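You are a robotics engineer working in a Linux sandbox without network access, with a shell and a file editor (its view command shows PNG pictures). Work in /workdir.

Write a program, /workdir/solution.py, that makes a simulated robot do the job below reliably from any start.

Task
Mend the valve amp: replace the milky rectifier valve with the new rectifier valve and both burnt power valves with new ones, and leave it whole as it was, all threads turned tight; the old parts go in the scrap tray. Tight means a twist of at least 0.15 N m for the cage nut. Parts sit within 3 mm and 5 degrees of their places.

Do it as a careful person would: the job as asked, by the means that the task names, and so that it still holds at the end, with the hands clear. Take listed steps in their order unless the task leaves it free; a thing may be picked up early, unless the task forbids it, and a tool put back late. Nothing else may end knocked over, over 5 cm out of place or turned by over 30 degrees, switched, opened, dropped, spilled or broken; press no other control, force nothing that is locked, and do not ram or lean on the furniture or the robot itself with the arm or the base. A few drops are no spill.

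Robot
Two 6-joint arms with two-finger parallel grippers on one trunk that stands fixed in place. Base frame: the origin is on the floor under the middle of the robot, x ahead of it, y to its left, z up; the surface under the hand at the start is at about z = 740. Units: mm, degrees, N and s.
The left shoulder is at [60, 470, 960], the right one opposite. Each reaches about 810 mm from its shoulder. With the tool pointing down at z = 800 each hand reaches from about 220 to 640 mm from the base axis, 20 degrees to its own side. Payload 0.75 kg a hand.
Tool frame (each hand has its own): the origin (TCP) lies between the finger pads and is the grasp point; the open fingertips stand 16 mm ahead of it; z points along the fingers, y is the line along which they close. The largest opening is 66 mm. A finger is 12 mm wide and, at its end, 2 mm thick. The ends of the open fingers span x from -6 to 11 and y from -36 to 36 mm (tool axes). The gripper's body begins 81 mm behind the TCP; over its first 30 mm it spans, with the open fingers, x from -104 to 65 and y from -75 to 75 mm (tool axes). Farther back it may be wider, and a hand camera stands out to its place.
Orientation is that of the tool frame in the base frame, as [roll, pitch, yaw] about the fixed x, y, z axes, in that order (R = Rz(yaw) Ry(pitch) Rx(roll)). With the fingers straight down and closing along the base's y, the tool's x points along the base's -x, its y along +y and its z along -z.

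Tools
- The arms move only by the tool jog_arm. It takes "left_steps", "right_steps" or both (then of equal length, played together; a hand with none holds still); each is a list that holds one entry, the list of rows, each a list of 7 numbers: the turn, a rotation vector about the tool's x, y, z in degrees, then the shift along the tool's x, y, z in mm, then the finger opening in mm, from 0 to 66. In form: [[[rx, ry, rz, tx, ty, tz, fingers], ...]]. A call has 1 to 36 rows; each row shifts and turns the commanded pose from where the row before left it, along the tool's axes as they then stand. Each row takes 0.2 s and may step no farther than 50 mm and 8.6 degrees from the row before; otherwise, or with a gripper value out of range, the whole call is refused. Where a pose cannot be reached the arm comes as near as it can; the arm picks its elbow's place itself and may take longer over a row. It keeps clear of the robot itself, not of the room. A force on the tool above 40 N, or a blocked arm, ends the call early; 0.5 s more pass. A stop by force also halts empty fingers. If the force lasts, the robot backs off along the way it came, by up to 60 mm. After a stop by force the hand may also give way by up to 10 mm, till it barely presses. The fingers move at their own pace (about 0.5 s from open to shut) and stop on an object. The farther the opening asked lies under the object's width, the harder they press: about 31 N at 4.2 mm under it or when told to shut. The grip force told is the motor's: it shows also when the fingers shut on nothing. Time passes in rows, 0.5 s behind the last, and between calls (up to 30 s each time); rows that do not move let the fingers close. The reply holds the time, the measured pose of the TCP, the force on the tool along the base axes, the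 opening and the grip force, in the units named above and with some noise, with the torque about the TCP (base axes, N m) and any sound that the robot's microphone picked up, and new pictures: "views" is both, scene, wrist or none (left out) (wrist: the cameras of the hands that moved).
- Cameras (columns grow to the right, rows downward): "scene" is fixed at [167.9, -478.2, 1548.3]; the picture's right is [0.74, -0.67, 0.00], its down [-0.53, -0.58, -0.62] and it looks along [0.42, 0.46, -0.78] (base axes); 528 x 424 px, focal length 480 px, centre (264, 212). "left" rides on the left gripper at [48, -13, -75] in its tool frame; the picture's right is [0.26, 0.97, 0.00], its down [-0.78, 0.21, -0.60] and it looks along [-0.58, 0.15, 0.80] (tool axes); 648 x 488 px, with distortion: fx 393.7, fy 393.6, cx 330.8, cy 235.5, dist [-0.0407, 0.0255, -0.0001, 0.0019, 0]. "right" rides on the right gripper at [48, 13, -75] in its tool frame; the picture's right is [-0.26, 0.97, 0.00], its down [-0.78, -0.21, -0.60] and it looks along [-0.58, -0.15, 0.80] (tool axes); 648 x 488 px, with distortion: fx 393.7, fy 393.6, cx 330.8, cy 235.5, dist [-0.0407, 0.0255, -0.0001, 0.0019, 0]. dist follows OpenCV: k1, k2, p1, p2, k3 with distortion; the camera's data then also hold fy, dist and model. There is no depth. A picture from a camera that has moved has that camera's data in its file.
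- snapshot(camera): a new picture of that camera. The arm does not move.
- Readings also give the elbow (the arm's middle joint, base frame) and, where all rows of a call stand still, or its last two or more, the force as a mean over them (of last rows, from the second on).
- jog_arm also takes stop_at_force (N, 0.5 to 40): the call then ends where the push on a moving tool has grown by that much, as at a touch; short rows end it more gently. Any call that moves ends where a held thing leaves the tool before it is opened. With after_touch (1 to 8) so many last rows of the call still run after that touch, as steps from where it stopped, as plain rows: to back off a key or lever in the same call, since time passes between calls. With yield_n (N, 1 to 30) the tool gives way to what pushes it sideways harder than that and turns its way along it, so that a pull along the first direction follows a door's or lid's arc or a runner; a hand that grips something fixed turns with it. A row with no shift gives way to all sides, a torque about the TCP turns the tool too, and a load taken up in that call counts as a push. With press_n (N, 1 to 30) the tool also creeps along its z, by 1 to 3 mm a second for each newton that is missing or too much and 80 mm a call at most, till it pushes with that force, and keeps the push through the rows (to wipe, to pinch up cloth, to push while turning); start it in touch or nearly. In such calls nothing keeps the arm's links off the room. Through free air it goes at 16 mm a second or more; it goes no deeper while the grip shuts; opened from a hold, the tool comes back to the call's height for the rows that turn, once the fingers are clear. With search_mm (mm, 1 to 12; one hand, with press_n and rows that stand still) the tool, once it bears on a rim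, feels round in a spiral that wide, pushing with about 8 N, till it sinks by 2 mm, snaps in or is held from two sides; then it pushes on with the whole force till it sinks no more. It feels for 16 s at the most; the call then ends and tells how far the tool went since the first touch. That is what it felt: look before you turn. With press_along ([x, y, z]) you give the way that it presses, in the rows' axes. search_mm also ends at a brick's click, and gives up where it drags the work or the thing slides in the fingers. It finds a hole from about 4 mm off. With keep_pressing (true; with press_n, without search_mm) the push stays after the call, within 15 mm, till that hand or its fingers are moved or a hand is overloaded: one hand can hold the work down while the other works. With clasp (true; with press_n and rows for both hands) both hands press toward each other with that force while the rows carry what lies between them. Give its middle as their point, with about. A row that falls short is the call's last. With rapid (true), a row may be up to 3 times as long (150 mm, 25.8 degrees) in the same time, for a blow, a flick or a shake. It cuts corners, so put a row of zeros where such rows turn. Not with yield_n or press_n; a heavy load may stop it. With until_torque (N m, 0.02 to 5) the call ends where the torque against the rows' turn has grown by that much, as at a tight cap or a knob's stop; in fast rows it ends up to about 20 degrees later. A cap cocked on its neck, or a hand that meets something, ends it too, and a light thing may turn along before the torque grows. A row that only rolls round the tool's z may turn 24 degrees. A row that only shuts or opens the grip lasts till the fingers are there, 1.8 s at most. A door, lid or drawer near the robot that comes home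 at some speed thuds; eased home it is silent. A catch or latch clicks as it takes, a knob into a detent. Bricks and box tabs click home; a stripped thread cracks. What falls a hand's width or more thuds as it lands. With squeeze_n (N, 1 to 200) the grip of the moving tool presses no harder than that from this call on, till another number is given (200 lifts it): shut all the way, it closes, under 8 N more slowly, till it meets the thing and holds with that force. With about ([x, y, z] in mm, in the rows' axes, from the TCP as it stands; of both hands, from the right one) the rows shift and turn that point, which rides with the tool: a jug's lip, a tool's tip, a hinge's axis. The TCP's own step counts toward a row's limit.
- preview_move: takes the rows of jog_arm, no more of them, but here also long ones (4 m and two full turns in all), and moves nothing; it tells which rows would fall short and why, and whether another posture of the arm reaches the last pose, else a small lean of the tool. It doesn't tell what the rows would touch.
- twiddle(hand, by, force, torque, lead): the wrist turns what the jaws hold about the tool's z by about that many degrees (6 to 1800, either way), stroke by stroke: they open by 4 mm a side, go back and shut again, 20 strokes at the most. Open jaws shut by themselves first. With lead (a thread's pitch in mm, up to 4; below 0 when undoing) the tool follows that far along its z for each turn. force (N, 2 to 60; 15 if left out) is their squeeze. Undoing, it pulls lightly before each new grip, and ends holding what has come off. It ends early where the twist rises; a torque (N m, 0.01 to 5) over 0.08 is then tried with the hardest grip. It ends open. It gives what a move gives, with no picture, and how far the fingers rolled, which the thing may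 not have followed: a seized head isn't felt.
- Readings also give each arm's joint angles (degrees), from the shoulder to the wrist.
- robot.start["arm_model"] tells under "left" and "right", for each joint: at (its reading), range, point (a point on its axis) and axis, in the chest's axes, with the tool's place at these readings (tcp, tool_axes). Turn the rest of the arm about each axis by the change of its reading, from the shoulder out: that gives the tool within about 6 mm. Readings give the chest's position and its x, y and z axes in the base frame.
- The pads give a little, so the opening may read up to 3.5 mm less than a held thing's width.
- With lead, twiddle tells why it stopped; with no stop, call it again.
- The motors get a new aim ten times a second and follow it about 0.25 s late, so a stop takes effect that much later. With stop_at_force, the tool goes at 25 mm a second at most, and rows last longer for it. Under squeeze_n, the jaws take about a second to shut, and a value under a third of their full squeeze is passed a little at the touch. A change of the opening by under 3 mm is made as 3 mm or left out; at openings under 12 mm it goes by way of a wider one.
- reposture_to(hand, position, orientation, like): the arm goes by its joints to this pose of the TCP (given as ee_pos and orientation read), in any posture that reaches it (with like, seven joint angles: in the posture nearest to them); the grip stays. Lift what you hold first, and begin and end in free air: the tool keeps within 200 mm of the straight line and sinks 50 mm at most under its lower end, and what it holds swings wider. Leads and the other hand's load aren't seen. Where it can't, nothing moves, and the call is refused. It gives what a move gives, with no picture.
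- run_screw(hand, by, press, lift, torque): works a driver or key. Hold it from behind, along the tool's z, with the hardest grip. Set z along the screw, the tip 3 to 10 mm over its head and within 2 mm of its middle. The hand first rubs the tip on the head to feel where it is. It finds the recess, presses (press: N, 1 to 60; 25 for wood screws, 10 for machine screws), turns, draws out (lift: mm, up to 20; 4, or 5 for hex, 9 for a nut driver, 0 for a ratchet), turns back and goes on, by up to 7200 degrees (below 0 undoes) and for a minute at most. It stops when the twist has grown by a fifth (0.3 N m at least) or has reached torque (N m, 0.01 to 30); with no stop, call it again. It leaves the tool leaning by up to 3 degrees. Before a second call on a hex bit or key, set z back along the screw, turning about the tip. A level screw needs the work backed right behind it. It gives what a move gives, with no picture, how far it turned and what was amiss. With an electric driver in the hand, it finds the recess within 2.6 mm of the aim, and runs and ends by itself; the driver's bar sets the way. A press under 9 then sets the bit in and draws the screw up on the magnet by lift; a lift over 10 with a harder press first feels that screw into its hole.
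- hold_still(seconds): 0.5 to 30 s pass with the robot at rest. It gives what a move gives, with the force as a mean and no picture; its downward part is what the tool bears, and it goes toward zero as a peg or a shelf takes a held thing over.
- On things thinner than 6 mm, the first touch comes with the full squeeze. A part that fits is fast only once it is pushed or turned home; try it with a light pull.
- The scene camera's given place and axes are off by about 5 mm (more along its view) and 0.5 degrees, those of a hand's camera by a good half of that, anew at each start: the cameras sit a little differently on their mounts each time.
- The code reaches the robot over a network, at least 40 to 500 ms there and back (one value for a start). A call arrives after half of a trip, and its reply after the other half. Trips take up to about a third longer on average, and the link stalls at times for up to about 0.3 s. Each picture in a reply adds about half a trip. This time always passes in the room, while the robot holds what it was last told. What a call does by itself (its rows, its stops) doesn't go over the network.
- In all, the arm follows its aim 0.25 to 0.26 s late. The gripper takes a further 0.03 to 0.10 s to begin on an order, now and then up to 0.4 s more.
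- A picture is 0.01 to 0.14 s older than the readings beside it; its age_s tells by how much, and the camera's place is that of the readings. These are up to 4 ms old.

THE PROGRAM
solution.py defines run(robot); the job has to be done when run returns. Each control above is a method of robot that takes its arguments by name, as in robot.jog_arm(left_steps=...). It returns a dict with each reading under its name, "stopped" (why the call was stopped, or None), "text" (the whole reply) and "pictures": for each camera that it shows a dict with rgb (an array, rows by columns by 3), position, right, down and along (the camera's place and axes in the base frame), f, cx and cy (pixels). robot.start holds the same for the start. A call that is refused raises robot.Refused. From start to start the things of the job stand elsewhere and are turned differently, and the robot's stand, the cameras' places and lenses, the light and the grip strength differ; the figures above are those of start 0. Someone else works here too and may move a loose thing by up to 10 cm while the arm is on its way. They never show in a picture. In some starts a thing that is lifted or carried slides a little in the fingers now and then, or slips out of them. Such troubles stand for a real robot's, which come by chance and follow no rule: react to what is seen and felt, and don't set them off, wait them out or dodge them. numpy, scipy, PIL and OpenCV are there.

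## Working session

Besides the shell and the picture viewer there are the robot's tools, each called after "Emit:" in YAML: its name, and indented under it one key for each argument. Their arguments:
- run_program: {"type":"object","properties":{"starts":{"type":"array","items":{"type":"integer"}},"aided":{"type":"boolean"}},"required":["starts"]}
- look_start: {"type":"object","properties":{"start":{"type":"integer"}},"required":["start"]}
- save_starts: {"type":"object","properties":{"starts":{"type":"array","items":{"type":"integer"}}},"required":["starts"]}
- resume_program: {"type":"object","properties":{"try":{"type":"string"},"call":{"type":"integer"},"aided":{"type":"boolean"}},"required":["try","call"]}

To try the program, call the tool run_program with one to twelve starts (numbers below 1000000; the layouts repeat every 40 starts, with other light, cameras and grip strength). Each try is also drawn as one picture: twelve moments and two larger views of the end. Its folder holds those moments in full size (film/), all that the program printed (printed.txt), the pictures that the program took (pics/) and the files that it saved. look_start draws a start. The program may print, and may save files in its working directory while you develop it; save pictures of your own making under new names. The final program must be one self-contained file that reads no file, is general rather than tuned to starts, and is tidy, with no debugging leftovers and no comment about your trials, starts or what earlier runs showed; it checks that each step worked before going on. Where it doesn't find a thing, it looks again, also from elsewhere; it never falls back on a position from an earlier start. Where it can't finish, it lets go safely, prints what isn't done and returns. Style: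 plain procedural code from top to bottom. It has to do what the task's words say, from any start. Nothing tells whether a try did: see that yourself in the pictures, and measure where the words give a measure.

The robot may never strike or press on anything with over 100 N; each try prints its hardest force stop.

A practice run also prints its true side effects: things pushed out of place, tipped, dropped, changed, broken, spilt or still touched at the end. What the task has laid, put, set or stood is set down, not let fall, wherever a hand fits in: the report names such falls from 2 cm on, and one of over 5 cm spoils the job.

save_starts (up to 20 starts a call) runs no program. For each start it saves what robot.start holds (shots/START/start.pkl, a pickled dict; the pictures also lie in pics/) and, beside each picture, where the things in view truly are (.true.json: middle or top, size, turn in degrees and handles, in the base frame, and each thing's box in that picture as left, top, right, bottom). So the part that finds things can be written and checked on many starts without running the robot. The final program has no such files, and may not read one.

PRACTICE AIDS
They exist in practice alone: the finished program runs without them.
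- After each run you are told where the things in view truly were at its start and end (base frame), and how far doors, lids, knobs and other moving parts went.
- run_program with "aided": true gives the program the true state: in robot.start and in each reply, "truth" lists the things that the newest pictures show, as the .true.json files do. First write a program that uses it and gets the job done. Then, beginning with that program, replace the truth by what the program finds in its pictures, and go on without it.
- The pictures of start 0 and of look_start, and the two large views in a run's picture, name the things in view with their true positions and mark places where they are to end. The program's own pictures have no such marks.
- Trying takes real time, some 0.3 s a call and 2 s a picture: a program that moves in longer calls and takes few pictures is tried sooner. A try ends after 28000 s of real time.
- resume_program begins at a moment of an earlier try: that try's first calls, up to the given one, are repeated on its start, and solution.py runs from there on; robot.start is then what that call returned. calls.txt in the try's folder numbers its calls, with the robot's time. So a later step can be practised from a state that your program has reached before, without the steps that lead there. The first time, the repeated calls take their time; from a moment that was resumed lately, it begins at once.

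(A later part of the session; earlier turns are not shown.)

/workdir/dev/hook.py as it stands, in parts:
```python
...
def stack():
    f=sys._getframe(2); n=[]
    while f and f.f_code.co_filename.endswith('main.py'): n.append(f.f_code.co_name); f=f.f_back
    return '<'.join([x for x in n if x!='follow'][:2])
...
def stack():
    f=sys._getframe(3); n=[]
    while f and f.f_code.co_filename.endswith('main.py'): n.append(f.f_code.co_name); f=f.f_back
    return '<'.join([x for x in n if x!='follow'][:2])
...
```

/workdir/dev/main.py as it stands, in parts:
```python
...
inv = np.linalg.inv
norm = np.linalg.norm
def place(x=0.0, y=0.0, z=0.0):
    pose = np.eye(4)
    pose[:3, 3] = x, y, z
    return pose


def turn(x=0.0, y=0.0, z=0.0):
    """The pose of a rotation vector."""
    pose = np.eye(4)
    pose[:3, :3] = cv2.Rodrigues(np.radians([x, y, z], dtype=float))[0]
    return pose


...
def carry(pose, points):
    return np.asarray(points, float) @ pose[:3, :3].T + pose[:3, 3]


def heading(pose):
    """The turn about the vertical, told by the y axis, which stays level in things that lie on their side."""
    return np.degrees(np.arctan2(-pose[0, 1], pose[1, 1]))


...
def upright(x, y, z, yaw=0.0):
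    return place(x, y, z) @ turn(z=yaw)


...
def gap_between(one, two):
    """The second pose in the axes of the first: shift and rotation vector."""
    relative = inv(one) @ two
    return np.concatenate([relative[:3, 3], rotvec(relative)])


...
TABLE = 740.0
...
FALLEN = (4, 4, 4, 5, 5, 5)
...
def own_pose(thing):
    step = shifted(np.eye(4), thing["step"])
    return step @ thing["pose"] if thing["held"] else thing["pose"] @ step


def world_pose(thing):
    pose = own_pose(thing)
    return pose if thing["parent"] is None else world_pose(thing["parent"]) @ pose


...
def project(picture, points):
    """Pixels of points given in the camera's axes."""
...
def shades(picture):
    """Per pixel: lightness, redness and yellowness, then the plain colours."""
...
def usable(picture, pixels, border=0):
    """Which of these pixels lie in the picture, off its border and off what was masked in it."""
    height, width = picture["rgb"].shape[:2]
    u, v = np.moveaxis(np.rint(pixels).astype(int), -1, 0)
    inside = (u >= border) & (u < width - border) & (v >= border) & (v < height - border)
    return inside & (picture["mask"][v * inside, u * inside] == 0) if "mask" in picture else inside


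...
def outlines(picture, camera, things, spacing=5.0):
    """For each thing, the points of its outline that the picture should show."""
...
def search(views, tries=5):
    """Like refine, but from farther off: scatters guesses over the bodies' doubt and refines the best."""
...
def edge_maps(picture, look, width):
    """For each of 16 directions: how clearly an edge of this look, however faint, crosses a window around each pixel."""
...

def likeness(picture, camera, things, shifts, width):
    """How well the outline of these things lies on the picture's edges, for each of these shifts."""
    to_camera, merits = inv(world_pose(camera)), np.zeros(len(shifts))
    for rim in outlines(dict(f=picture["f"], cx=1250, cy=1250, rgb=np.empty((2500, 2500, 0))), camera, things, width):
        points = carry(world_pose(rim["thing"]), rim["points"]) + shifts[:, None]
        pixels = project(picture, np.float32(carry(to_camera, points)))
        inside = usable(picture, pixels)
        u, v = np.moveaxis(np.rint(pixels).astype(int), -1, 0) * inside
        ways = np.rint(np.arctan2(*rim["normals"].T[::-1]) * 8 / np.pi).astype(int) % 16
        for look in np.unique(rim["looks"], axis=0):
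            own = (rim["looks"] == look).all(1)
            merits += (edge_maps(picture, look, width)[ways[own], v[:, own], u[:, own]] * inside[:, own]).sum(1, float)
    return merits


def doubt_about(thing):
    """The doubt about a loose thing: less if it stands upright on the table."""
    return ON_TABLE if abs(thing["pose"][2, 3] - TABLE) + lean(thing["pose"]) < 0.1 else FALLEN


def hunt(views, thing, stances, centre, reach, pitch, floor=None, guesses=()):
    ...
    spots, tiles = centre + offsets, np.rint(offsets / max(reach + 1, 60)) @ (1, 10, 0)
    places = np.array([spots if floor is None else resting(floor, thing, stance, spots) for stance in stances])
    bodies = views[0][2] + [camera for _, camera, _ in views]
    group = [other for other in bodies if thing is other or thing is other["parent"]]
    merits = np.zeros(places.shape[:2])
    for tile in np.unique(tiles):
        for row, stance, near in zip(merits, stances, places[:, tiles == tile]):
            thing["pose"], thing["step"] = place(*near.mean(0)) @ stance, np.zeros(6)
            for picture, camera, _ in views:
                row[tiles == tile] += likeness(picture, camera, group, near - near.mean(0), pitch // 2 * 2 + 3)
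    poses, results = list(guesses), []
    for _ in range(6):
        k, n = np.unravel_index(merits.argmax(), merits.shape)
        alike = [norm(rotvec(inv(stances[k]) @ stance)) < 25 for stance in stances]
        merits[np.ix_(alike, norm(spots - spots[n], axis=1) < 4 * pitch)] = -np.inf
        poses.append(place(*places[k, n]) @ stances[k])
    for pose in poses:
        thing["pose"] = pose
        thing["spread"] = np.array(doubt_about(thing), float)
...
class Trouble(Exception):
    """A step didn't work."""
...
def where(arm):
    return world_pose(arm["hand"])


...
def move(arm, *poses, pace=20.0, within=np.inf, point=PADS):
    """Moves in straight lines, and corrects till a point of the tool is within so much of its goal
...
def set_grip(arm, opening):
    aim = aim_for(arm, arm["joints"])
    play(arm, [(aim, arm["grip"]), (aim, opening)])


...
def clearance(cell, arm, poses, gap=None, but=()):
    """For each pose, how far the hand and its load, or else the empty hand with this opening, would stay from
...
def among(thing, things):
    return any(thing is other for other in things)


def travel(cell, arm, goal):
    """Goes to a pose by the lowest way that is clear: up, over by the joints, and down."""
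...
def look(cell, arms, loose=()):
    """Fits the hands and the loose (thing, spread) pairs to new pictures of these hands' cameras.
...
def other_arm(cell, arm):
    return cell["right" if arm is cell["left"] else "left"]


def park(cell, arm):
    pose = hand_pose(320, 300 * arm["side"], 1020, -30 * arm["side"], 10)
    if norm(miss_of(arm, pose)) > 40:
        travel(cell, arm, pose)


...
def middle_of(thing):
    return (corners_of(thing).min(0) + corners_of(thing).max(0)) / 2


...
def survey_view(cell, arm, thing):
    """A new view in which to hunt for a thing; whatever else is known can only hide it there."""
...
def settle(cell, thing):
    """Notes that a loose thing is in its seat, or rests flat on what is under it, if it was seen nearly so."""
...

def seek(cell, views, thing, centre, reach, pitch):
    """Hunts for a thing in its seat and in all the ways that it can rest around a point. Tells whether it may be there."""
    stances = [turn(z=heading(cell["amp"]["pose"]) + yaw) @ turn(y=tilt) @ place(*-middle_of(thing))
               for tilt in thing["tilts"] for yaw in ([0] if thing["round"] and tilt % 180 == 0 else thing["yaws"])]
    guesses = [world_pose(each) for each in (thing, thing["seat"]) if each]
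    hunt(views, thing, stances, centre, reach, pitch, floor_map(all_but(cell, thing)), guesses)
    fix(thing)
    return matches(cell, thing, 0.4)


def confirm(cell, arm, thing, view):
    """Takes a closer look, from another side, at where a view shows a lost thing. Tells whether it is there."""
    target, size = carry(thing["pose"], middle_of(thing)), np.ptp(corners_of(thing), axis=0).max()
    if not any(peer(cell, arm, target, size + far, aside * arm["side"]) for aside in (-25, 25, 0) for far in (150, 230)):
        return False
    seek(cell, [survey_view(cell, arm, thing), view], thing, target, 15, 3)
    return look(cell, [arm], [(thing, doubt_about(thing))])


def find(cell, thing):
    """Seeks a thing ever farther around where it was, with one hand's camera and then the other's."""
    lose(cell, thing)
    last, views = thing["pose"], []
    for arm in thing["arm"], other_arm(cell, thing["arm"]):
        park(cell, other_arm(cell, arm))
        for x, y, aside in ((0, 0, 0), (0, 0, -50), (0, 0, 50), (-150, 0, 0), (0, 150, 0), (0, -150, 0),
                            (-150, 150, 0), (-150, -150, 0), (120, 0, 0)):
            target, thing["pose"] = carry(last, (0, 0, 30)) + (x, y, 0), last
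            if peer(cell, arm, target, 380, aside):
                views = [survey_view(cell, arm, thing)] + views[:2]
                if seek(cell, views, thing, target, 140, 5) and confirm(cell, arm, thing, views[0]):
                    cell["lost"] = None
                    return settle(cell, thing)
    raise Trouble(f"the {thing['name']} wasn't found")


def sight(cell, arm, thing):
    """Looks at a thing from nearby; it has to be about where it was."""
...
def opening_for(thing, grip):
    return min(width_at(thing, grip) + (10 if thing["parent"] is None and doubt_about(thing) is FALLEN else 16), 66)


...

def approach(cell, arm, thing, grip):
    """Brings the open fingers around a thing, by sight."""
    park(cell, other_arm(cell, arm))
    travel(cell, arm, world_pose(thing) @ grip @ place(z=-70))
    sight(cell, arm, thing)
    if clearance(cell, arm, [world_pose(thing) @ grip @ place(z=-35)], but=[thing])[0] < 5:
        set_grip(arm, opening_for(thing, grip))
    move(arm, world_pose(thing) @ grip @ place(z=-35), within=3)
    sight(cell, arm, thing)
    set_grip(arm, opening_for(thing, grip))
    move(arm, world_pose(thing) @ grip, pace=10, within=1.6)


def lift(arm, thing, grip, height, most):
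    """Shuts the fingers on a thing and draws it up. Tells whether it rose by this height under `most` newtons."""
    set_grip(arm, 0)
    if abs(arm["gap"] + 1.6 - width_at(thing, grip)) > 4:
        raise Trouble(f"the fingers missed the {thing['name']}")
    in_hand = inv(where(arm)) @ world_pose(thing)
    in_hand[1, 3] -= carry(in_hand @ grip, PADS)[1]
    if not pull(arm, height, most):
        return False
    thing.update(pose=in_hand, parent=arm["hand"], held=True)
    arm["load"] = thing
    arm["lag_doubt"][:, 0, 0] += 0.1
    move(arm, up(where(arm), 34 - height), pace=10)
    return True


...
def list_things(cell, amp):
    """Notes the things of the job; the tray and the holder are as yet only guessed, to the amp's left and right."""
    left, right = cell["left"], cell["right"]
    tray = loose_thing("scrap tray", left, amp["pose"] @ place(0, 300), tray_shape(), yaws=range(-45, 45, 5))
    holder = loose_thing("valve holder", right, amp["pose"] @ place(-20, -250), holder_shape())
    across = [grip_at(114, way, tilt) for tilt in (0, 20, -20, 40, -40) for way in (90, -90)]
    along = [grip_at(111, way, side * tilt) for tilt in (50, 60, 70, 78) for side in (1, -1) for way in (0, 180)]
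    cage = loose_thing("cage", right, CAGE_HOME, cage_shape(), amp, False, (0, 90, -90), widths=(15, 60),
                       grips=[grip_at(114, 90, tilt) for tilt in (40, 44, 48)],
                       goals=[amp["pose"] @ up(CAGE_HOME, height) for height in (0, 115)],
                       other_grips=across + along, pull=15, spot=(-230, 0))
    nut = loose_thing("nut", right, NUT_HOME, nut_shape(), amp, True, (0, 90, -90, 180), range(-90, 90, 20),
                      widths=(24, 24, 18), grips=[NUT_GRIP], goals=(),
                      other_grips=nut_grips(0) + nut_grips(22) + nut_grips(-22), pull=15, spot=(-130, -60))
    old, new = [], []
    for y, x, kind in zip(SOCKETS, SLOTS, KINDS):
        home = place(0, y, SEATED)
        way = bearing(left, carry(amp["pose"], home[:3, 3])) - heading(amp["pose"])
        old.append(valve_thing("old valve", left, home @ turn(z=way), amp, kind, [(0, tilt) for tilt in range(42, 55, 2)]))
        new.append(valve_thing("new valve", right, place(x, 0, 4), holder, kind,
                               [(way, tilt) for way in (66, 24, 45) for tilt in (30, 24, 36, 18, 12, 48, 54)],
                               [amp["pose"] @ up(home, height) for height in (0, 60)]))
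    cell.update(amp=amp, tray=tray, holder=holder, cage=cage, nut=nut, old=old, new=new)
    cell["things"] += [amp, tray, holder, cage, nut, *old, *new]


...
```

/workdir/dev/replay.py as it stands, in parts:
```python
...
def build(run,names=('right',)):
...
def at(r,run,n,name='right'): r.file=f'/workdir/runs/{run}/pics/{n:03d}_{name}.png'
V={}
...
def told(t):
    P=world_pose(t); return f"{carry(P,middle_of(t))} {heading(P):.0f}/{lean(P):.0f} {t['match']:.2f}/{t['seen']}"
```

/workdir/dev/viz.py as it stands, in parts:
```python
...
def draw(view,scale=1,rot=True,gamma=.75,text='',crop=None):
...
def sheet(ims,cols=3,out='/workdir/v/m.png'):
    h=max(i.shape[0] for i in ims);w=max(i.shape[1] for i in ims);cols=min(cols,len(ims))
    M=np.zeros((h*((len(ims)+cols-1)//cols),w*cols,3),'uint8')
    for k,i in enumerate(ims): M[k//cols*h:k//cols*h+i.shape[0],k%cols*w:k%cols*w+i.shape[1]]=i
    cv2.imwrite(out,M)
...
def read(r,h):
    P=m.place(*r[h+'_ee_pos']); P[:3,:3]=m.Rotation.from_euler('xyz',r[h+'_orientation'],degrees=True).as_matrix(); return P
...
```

View /workdir/v/m.png

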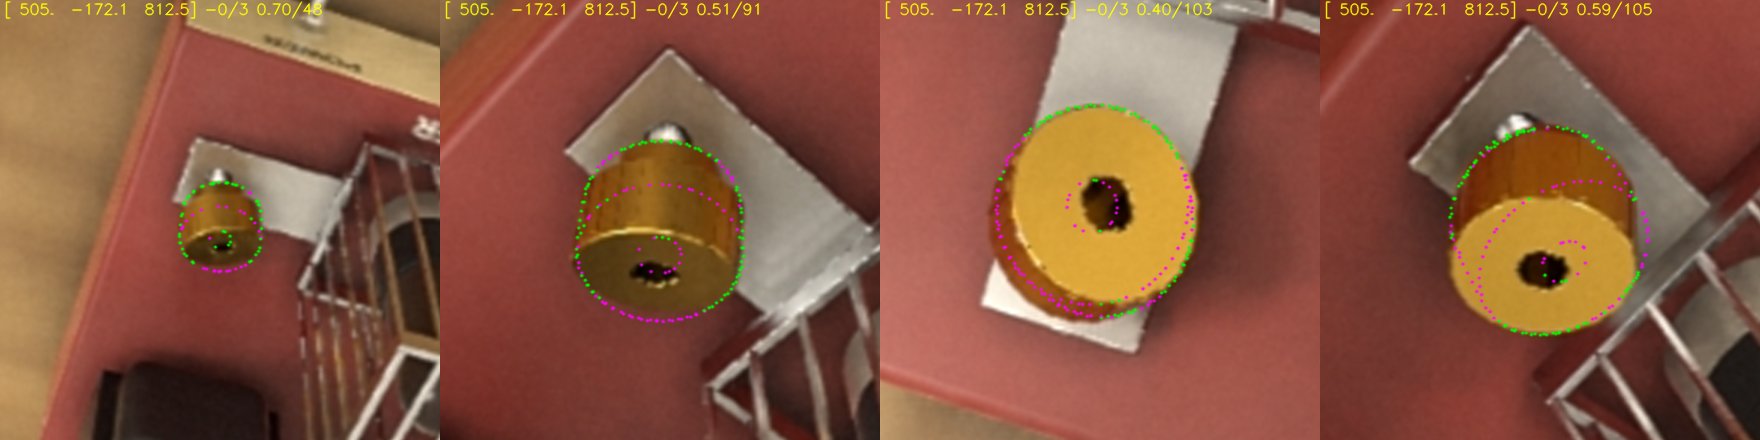

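```bash
cd /workdir; python3 - <<'E'
p='src/e_look.py'; s=open(p).read()
def rep(a,b):
    global s
    assert a in s,a; s=s.replace(a,b)
rep('''def seek(cell, views, thing, centre, reach, pitch):
    """Hunts for a thing in its seat and in all the ways that it can rest around a point. Tells whether it may be there."""
    stances = [turn(z=heading(cell["amp"]["pose"]) + yaw) @ turn(y=tilt) @ place(*-middle_of(thing))
               for tilt in thing["tilts"] for yaw in ([0] if thing["round"] and tilt % 180 == 0 else thing["yaws"])]
''','''def seek(cell, views, thing, tilts, centre, reach, pitch):
    """Hunts for a thing in its seat, and at these tilts around a point. Tells whether it may be there."""
    stances = [turn(z=heading(cell["amp"]["pose"]) + yaw) @ turn(y=tilt) @ place(*-middle_of(thing))
               for tilt in tilts for yaw in ([0] if thing["round"] and tilt % 180 == 0 else thing["yaws"])]
''')
rep('''    """Takes a closer look, from another side, at where a view shows a lost thing. Tells whether it is there."""
''','''    """Takes a closer look, from another side, at where a view shows a lost thing, which may lean on something
    if it is round. Tells whether it is there."""
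''')
rep('''    seek(cell, [survey_view(cell, arm, thing), view], thing, target, 15, 3)
''','''    tilts = [tilt + more for tilt in thing["tilts"] for more in ((0, -20, 20) if thing["round"] else (0,))]
    seek(cell, [survey_view(cell, arm, thing), view], thing, tilts, target, 15, 3)
''')
rep('''seek(cell, views, thing, target, 140, 5)''','''seek(cell, views, thing, thing["tilts"], target, 140, 5)''')
open(p,'w').write(s)
p='src/f_job.py'; s=open(p).read()
i=s.index('def approach('); j=s.index('def lift(')
s=s[:i]+'''def approach(cell, arm, thing, grip):
    """Brings the open fingers around a thing, by sight, as long as the grip still suits what is seen."""
    park(cell, other_arm(cell, arm))
    travel(cell, arm, world_pose(thing) @ grip @ place(z=-70))
    for back, pace, within in (35, 20, 3), (0, 10, 1.6):
        sight(cell, arm, thing)
        goal = world_pose(thing) @ grip @ place(z=-back)
        if back == 0 or clearance(cell, arm, [goal], but=[thing])[0] < 5:
            set_grip(arm, opening_for(thing, grip))
        if clearance(cell, arm, [goal], but=[thing])[0] < -1.5 or norm(gap_between(where(arm), goal)[3:]) > 15:
            raise Trouble(f"the {thing['name']} needs another grip")
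        move(arm, goal, pace=pace, within=within)


'''+s[j:]
rep('''(0, 90, -90, 180), range(-90, 90, 20),''','''(0, 90, -90, 180, 56, -56), range(-90, 90, 20),''')
open(p,'w').write(s)
E
./build.sh; awk 'length>130' dev/main.py
cat > /tmp/r16x.py <<'E'
import sys; sys.path.insert(0,'/workdir/dev')
from replay import *
ims=[]
_fix=m.fix
def fix(t,keep=True):
    if t is V.get('nut') and V.get('save'):
        if V['draw']: ims.append(viz.draw(V['views'][0],3,False,1,f"{V['save']} {told(t)}",(carry(world_pose(t),middle_of(t)),330)))
        print(V['save'],told(t),keep,f"{time.time()-V['t']:.0f}s")
    _fix(t,keep)
m.fix=fix
def trip(r,run,cell,last,a,b,c,*more):
    R_=cell['right']; nut=V['nut']=cell['nut']; nut['pose']=last; nut['parent']=None
    V['draw']=0;V['t']=time.time()
    V['save']=None; at(r,run,a); v=survey_view(cell,R_,nut); V['save']=a; ok=seek(cell,[v],nut,nut['tilts'],last[:3,3]+(0,0,30),140,5)
    V['draw']=1;V['t']=time.time()
    V['save']=None; at(r,run,b); v2=survey_view(cell,R_,nut); V['save']=b; ok=seek(cell,[v2,v],nut,[t+k for t in nut['tilts'] for k in (0,-20,20)],carry(nut['pose'],middle_of(nut)),15,3)
    V['draw']=0
    V['save']=c; at(r,run,c); look(cell,[R_],[(nut,doubt_about(nut))]); settle(cell,nut); print('  settled',told(nut))
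    V['draw']=1
    for c in more: V['save']=c; at(r,run,c); look(cell,[R_],[(nut,doubt_about(nut))])
run='066_start162'; r,cell=build(run); cell['holder']['pose']=upright(466,-304,TABLE,5); cell['tray']['pose']=upright(537,230,TABLE)
for p in 45,47: at(r,run,p); look(cell,[cell['right']])
trip(r,run,cell,upright(501,-174,TABLE),130,132,133,136,139,149)
run='066_start163'; r,cell=build(run); cell['holder']['pose']=upright(456,-275,TABLE,11); cell['tray']['pose']=upright(536,224,TABLE)
cell['things']=[t for t in cell['things'] if not among(t,cell['old']+cell['new'])]
for abc in (422,424,425),(430,432,433),(439,441,442),(449,451,452): trip(r,run,cell,upright(375,-110,TABLE),*abc)
viz.sheet(ims,4)
E
OMP_NUM_THREADS=1 python3 /tmp/r16x.py
```

```text
130 [ 513.8 -169.9  803.8] 10/57 0.85/41 True 3s
132 [ 506.2 -171.1  809.9] 30/25 0.89/139 True 5s
133 [ 505.4 -170.8  810.7] 30/26 0.91/92 True 6s
  settled [ 505.4 -170.8  810.7] 30/26 0.91/92
136 [ 504.5 -172.3  814.2] 29/26 0.95/104 True 6s
139 [ 504.3 -172.1  813.6] 29/29 0.93/111 True 6s
149 [ 504.1 -175.   813.9] 23/25 0.96/104 True 7s
422 [ 383.2 -125.4  748.1] -0/179 0.36/51 True 3s
424 [ 387.1 -128.2  751.6] 30/157 0.38/165 True 5s
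425 [ 388.7 -125.5  744.4] 36/155 0.41/109 False 6s
  settled [ 387.1 -128.2  751.6] 30/157 0.41/109
430 [ 385.1 -125.7  748.6] 0/180 0.53/52 True 3s
432 [ 386.2 -128.6  753.1] 31/158 0.41/166 True 4s
433 [ 390.5 -123.3  738.8] 39/143 0.40/106 False 5s
  settled [ 386.2 -128.6  753.1] 31/158 0.40/106
439 [ 387.1 -130.4  752.6] -89/56 0.60/43 True 2s
441 [ 387.2 -128.9  752.7] -88/57 0.39/140 True 4s
442 [ 393.  -117.1  732.1] -93/67 0.46/89 False 5s
  settled [ 387.2 -128.9  751.6] -88/56 0.46/89
449 [ 387.2 -131.2  751.6] -50/56 0.52/47 True 3s
451 [ 386.4 -129.3  752.8] 30/157 0.44/173 True 4s
452 [ 391.2 -119.4  736.3] 28/158 0.46/104 False 6s
  settled [ 386.4 -129.3  752.8] 30/157 0.46/104
```

View /workdir/v/m.png

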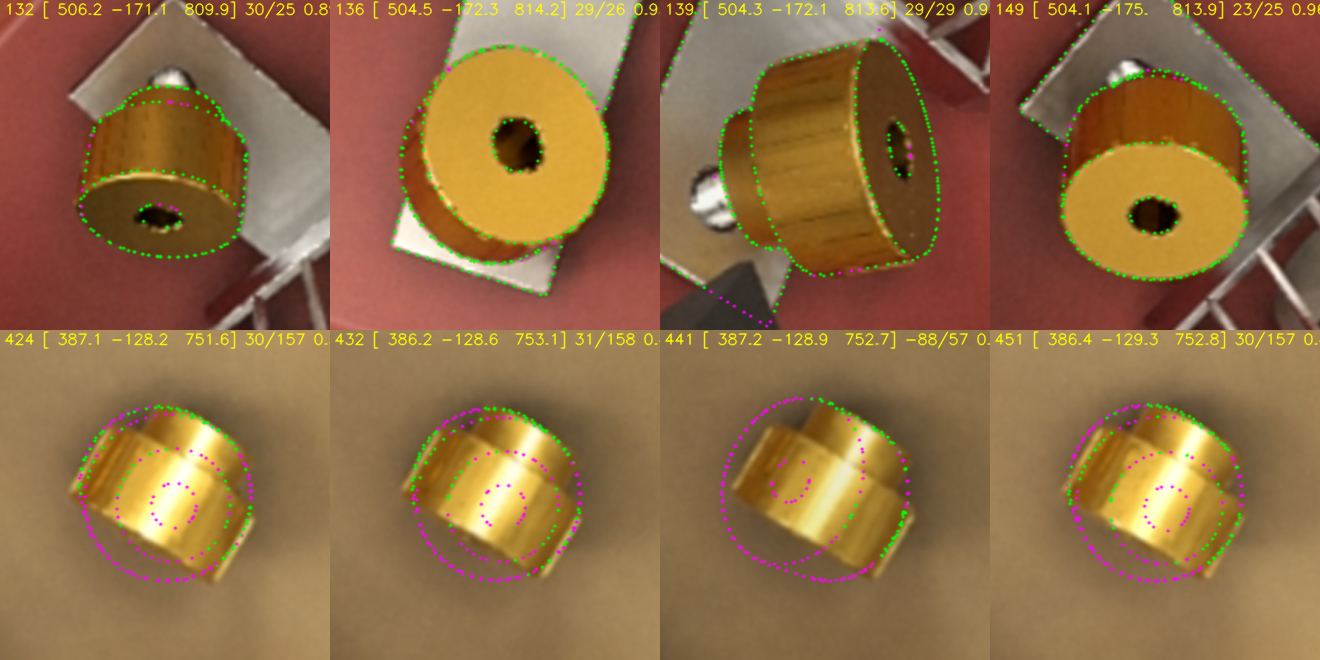

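```bash
cd /workdir; cat > /tmp/r163b.py <<'E'
import sys; sys.path.insert(0,'/workdir/dev')
from replay import *
run='066_start163'; r,cell=build(run); cell['holder']['pose']=upright(456,-275,TABLE,11); cell['tray']['pose']=upright(536,224,TABLE)
cell['things']=[t for t in cell['things'] if not among(t,cell['old']+cell['new'])]
R_=cell['right']; nut=cell['nut']; nut['parent']=None; nut['pose']=upright(375,-110,TABLE); vs=[]
for p in 424,422: at(r,run,p); vs.append(survey_view(cell,R_,nut))
res=[]
for tilt in 36,56,76,90:
  for yaw in range(-30,61,15):
    nut['pose']=place(386,-128.5,751.6)@turn(z=yaw)@turn(y=tilt)@place(0,0,-9); nut['spread']=np.array(FALLEN,float); nut['step']=np.zeros(6)
    for v in vs: v[1]['step']=np.zeros(6)
    side=np.arange(-6,7,3.); sh=np.stack([*np.meshgrid(side,side),np.zeros((5,5))],-1).reshape(-1,3)
    L=[likeness(v[0],v[1],[nut],sh,5).max() for v in vs]
    search(vs,3); print(tilt,yaw,np.array(L),told(nut)); res.append((nut['match'],own_pose(nut),[v[1]['step'].copy() for v in vs]))
_,nut['pose'],st=max(res,key=lambda x:x[0]); nut['step']=np.zeros(6)
for v,s in zip(vs,st): v[1]['step']=s
ims=[viz.draw(v,5,False,1,told(nut),(carry(world_pose(nut),middle_of(nut)),440)) for v in vs]
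for v in vs:
    sh=shades(v[0])[0]; c=project(v[0],carry(inv(world_pose(v[1])),carry(world_pose(nut),middle_of(nut))))
    y=cv2.getRectSubPix(np.ascontiguousarray(sh[...,2]),(88,88),(float(c[0]),float(c[1]))); ims.append(cv2.cvtColor(cv2.resize(np.uint8(np.clip(y*700,0,255)),(440,440)),cv2.COLOR_GRAY2BGR))
viz.sheet(ims,4)
E
OMP_NUM_THREADS=1 python3 /tmp/r163b.py
```

```text
36 -30 [2433. 1800.] [ 385.7 -127.7  751.3] -30/35 0.32/142
36 -15 [2654. 1633.] [ 386.6 -127.9  752. ] -15/36 0.28/137
36 0 [2365. 1659.] [ 386.9 -128.3  751.4] 1/37 0.36/136
36 15 [2559. 1626.] [ 386.9 -128.2  751.7] 16/37 0.38/133
36 30 [2532. 1759.] [ 387.  -128.5  751.3] 29/37 0.38/133
36 45 [1744. 1530.] [ 387.4 -129.6  751.6] 45/36 0.33/133
36 60 [1453. 1564.] [ 386.2 -129.7  750.7] 60/36 0.28/134
56 -30 [1183. 1168.] [ 386.3 -127.8  751.6] -29/57 0.28/131
56 -15 [1599. 1177.] [ 386.1 -126.   751.2] -15/57 0.31/130
56 0 [2437. 1416.] [ 385.4 -127.8  751.8] 3/56 0.40/117
56 15 [4387. 1337.] [ 386.  -128.1  749.2] 16/60 0.79/76
56 30 [1700. 1166.] [ 385.7 -129.1  750.7] 27/57 0.61/72
56 45 [ 806. 1498.] [ 386.5 -130.1  751.6] 44/55 0.38/95
56 60 [ 955. 1264.] [ 386.4 -129.   751.4] 61/57 0.30/99
76 -30 [960. 687.] [ 385.8 -127.9  751.9] -31/75 0.25/110
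76 -15 [ 495. 1126.] [ 385.5 -126.8  752.3] -15/73 0.34/101
76 0 [1418. 1496.] [ 384.  -128.1  750.8] 1/75 0.34/90
76 15 [3067. 1321.] [ 383.4 -129.2  749.5] 17/76 0.45/129
76 30 [2763. 1619.] [ 383.4 -129.8  748.7] 27/77 0.42/131
76 45 [1767. 1044.] [ 384.6 -130.5  750.2] 45/76 0.28/122
76 60 [1573. 1038.] [ 386.4 -129.5  752.7] 59/75 0.31/129
90 -30 [ 454. 1391.] [ 385.9 -127.   751.5] -30/90 0.36/88
90 -15 [1263. 1544.] [ 386.4 -127.6  751.3] -16/90 0.26/131
90 0 [1308. 1559.] [ 385.7 -127.1  751.7] 1/90 0.35/133
90 15 [1723. 1391.] [ 381.9 -129.4  749.5] 17/88 0.34/134
90 30 [1957. 1586.] [ 381.9 -130.4  748.7] 28/90 0.34/135
90 45 [1725. 1438.] [ 387.1 -129.1  751.4] 46/90 0.33/139
90 60 [2410. 1492.] [ 386.5 -130.   752. ] 59/90 0.37/139
```

View /workdir/v/m.png

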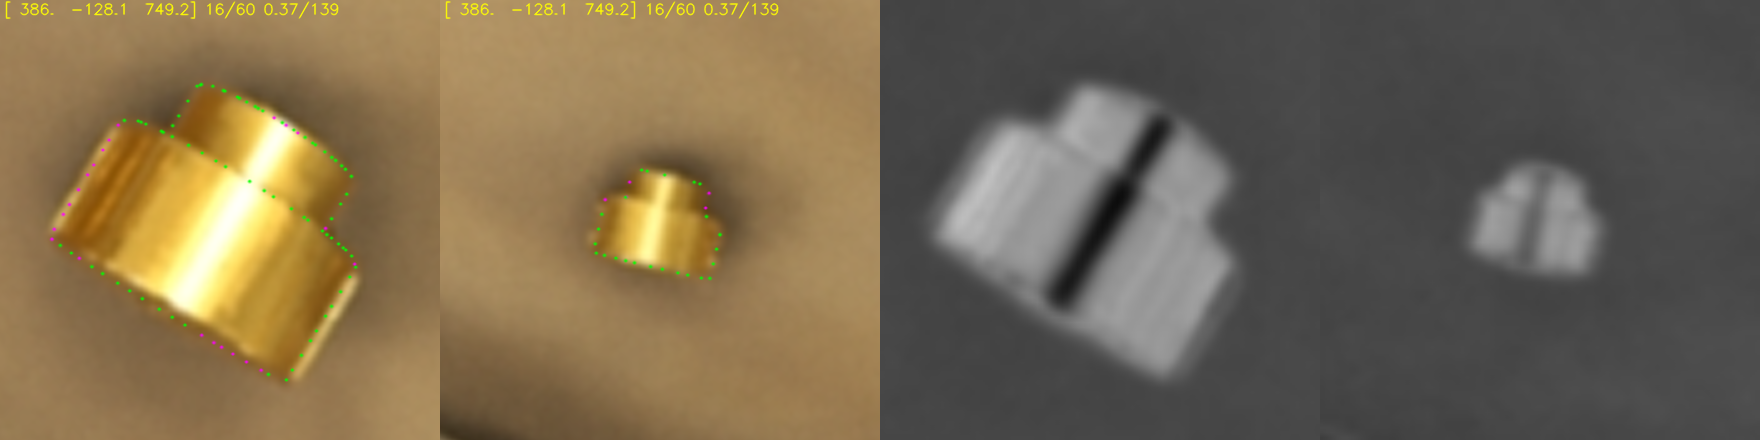

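```bash
cd /workdir; python3 - <<'E'
p='src/c_vision.py'; s=open(p).read()
def rep(a,b):
    global s
    assert a in s,a; s=s.replace(a,b)
i=s.index('def likeness('); j=s.index('def doubt_about(')
s=s[:i]+'''def likeness(views, things, shifts, width):
    """For each of these shifts, how well the outline of these things lies on the views' edges, on the whole."""
    merits, count = np.zeros(len(shifts)), 25
    for picture, camera, _ in views:
        for rim in outlines(dict(f=picture["f"], cx=1250, cy=1250, rgb=np.empty((2500, 2500, 0))), camera, things, width):
            points = carry(world_pose(rim["thing"]), rim["points"]) + shifts[:, None]
            pixels = project(picture, np.float32(carry(inv(world_pose(camera)), points)))
            inside = usable(picture, pixels)
            u, v = np.moveaxis(np.rint(pixels).astype(int), -1, 0) * inside
            ways = np.rint(np.arctan2(*rim["normals"].T[::-1]) * 8 / np.pi).astype(int) % 16
            count += len(ways)
            for look in np.unique(rim["looks"], axis=0):
                own = (rim["looks"] == look).all(1)
                merits += (edge_maps(picture, look, width)[ways[own], v[:, own], u[:, own]] * inside[:, own]).sum(1, float)
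    return merits / count


'''+s[j:]
rep('''            for picture, camera, _ in views:
                row[tiles == tile] += likeness(picture, camera, group, near - near.mean(0), pitch // 2 * 2 + 3)
''','''            row[tiles == tile] = likeness(views, group, near - near.mean(0), pitch // 2 * 2 + 3)
''')
open(p,'w').write(s)
p='src/f_job.py'; s=open(p).read()
rep('''56, -56), range(-90, 90, 20),''','''56, -56), range(-90, 90, 15),''')
open(p,'w').write(s)
E
./build.sh; awk 'length>130' dev/main.py; OMP_NUM_THREADS=1 python3 /tmp/r16x.py; cat dev/drops.py; grep -l "INJECT DROP nut" runs/*/trace.txt | tr '\n' ' '
```

```text
130 [ 513.8 -171.4  804.2] -30/57 0.78/46 True 3s
132 [ 506.2 -171.2  810. ] 30/25 0.89/138 True 5s
133 [ 505.4 -170.8  810.8] 30/26 0.92/92 True 6s
  settled [ 505.4 -170.8  810.8] 30/26 0.92/92
136 [ 504.4 -172.3  814. ] 28/26 0.95/104 True 6s
139 [ 504.3 -172.1  813.6] 29/29 0.93/111 True 6s
149 [ 504.1 -174.9  813.8] 23/25 0.96/104 True 7s
422 [ 386.5 -128.5  752.8] -90/56 0.48/43 True 3s
424 [ 386.1 -128.2  749.3] 16/60 0.78/76 True 5s
425 [ 386.5 -127.9  748.1] 16/61 0.79/47 True 5s
  settled [ 386.5 -127.9  751.6] 16/56 0.79/47
430 [ 385.1 -125.5  748.7] 0/179 0.55/52 True 3s
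432 [ 385.9 -128.7  750.2] 16/59 0.71/98 True 5s
433 [ 386.2 -128.   748.3] 17/62 0.85/57 True 5s
  settled [ 386.2 -128.   751.6] 17/56 0.85/57
439 [ 388.2 -127.1  746.8] 0/180 0.55/45 True 3s
441 [ 385.8 -128.4  750.4] 16/59 0.78/70 True 5s
442 [ 386.2 -128.2  749.6] 16/59 0.85/48 True 5s
  settled [ 386.2 -128.2  751.6] 16/56 0.85/48
449 [ 387.2 -128.5  749.4] 0/178 0.43/57 True 3s
451 [ 385.8 -128.6  749.7] 16/60 0.82/99 True 5s
452 [ 386.1 -128.   749.2] 16/61 0.94/58 True 5s
  settled [ 386.1 -128.   751.6] 16/56 0.94/58
import pickle,glob,sys,numpy as np
sys.path.insert(0,'/workdir/dev')
import main as m
np.set_printoptions(precision=1,suppress=True,linewidth=220)
WORD=dict(nut='cage nut',cage='valve cage',old0='milky',old1='burnt',old2='burnt',new0='new rect',new1='new power',new2='new power')
def load():
    out=[]
    for d in sorted(glob.glob('/workdir/runs/036*')):
        for f in sorted(glob.glob(d+'/drop_*.pkl')):
            r=pickle.load(open(f,'rb')); r['file']=f[14:]
            W=r['amp']@m.inv(m.upright(501,-50,740)); r['W']=W
            c={}
            for tl in r['truth']:
                for t in tl:
                    if WORD[r['name']] in t['name']: c[tuple(t['centre'])]=t
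            # drop those that are where the model has a known thing, or an earlier drop
            known=[m.carry(m.inv(W)@p,(0,0,41)) for k,p in r['things'].items() if k[:3]==r['name'][:3]]+[np.array(o['t']['centre']) for o in out if o['file'][:12]==r['file'][:12] and o['t'] and WORD[o['name']]==WORD[r['name']]]
            tray=[k for k in c if r['name'][:3]=='old' and abs(k[0]-537)<6 and min(abs(k[1]-230),abs(k[1]-190))<6]
            c=[t for k,t in c.items() if all(np.linalg.norm(np.array(k)-q)>12 for q in known) and k not in tray]
            r['t']=c[0] if c else None; r['n']=len(c); out.append(r)
    return out
if __name__=='__main__':
    for r in sorted(load(),key=lambda r:r['name'][:3]):
        t=r['t']; at=m.carry(m.inv(r['W']),r['at'][:3,3])
        print(r['file'],r['name'],'from',at.round(),'->',t and (t['centre'],t['yaw'],t['tilt']),r['n'],'d',t and round(np.linalg.norm(at[:2]-t['centre'][:2])),[(v['look'],v['ok']) for v in r['views'] if not v['ok']],len(r['views']))
runs/036_start13/trace.txt runs/036_start14/trace.txt runs/036_start15/trace.txt runs/036_start16/trace.txt runs/036_start17/trace.txt runs/036_start2/trace.txt runs/036_start3/trace.txt runs/036_start4/trace.txt runs/042_start12/trace.txt runs/042_start14/trace.txt runs/042_start2/trace.txt 
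```

View /workdir/v/m.png

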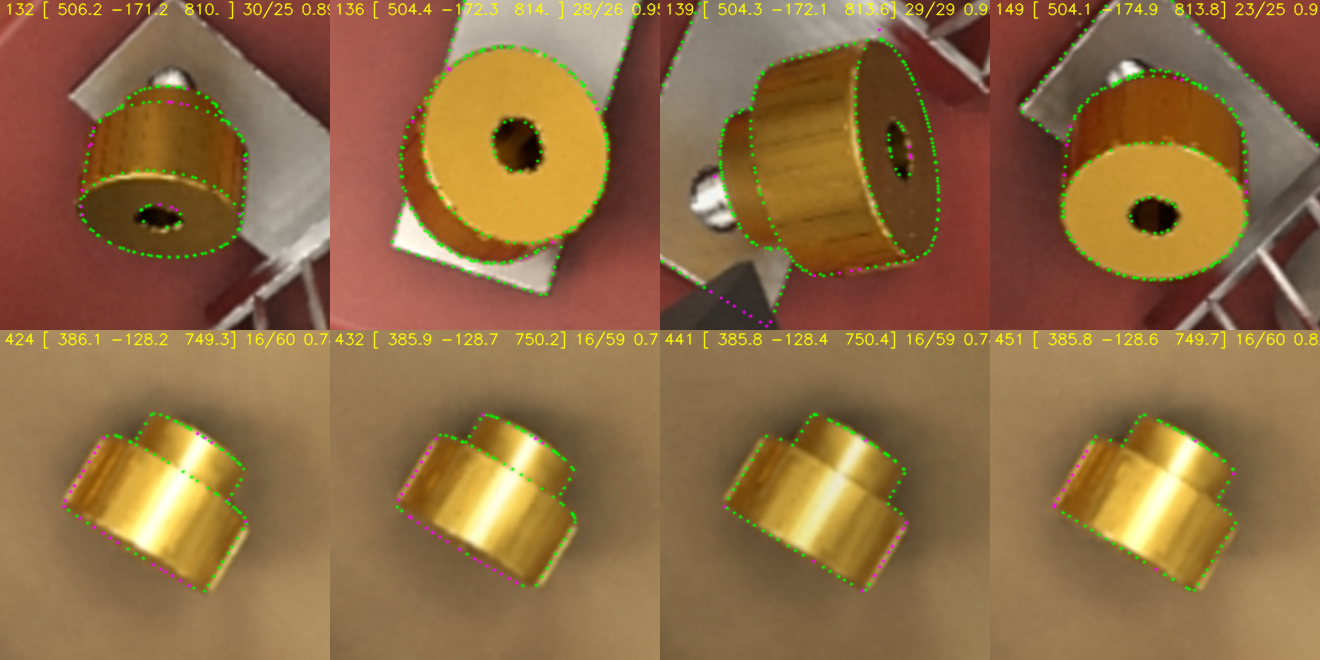

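```bash
cd /workdir && ls && wc -l src/*.py
```

```text
bak
build.sh
dev
f.sh
mont.py
pics
runs
shots
solution.py
src
start0
tab.py
v
  103 src/a_geom.py
  102 src/b_shapes.py
  379 src/c_vision.py
  295 src/d_arm.py
  245 src/e_look.py
  437 src/f_job.py
   53 src/g_run.py
 1614 total
```

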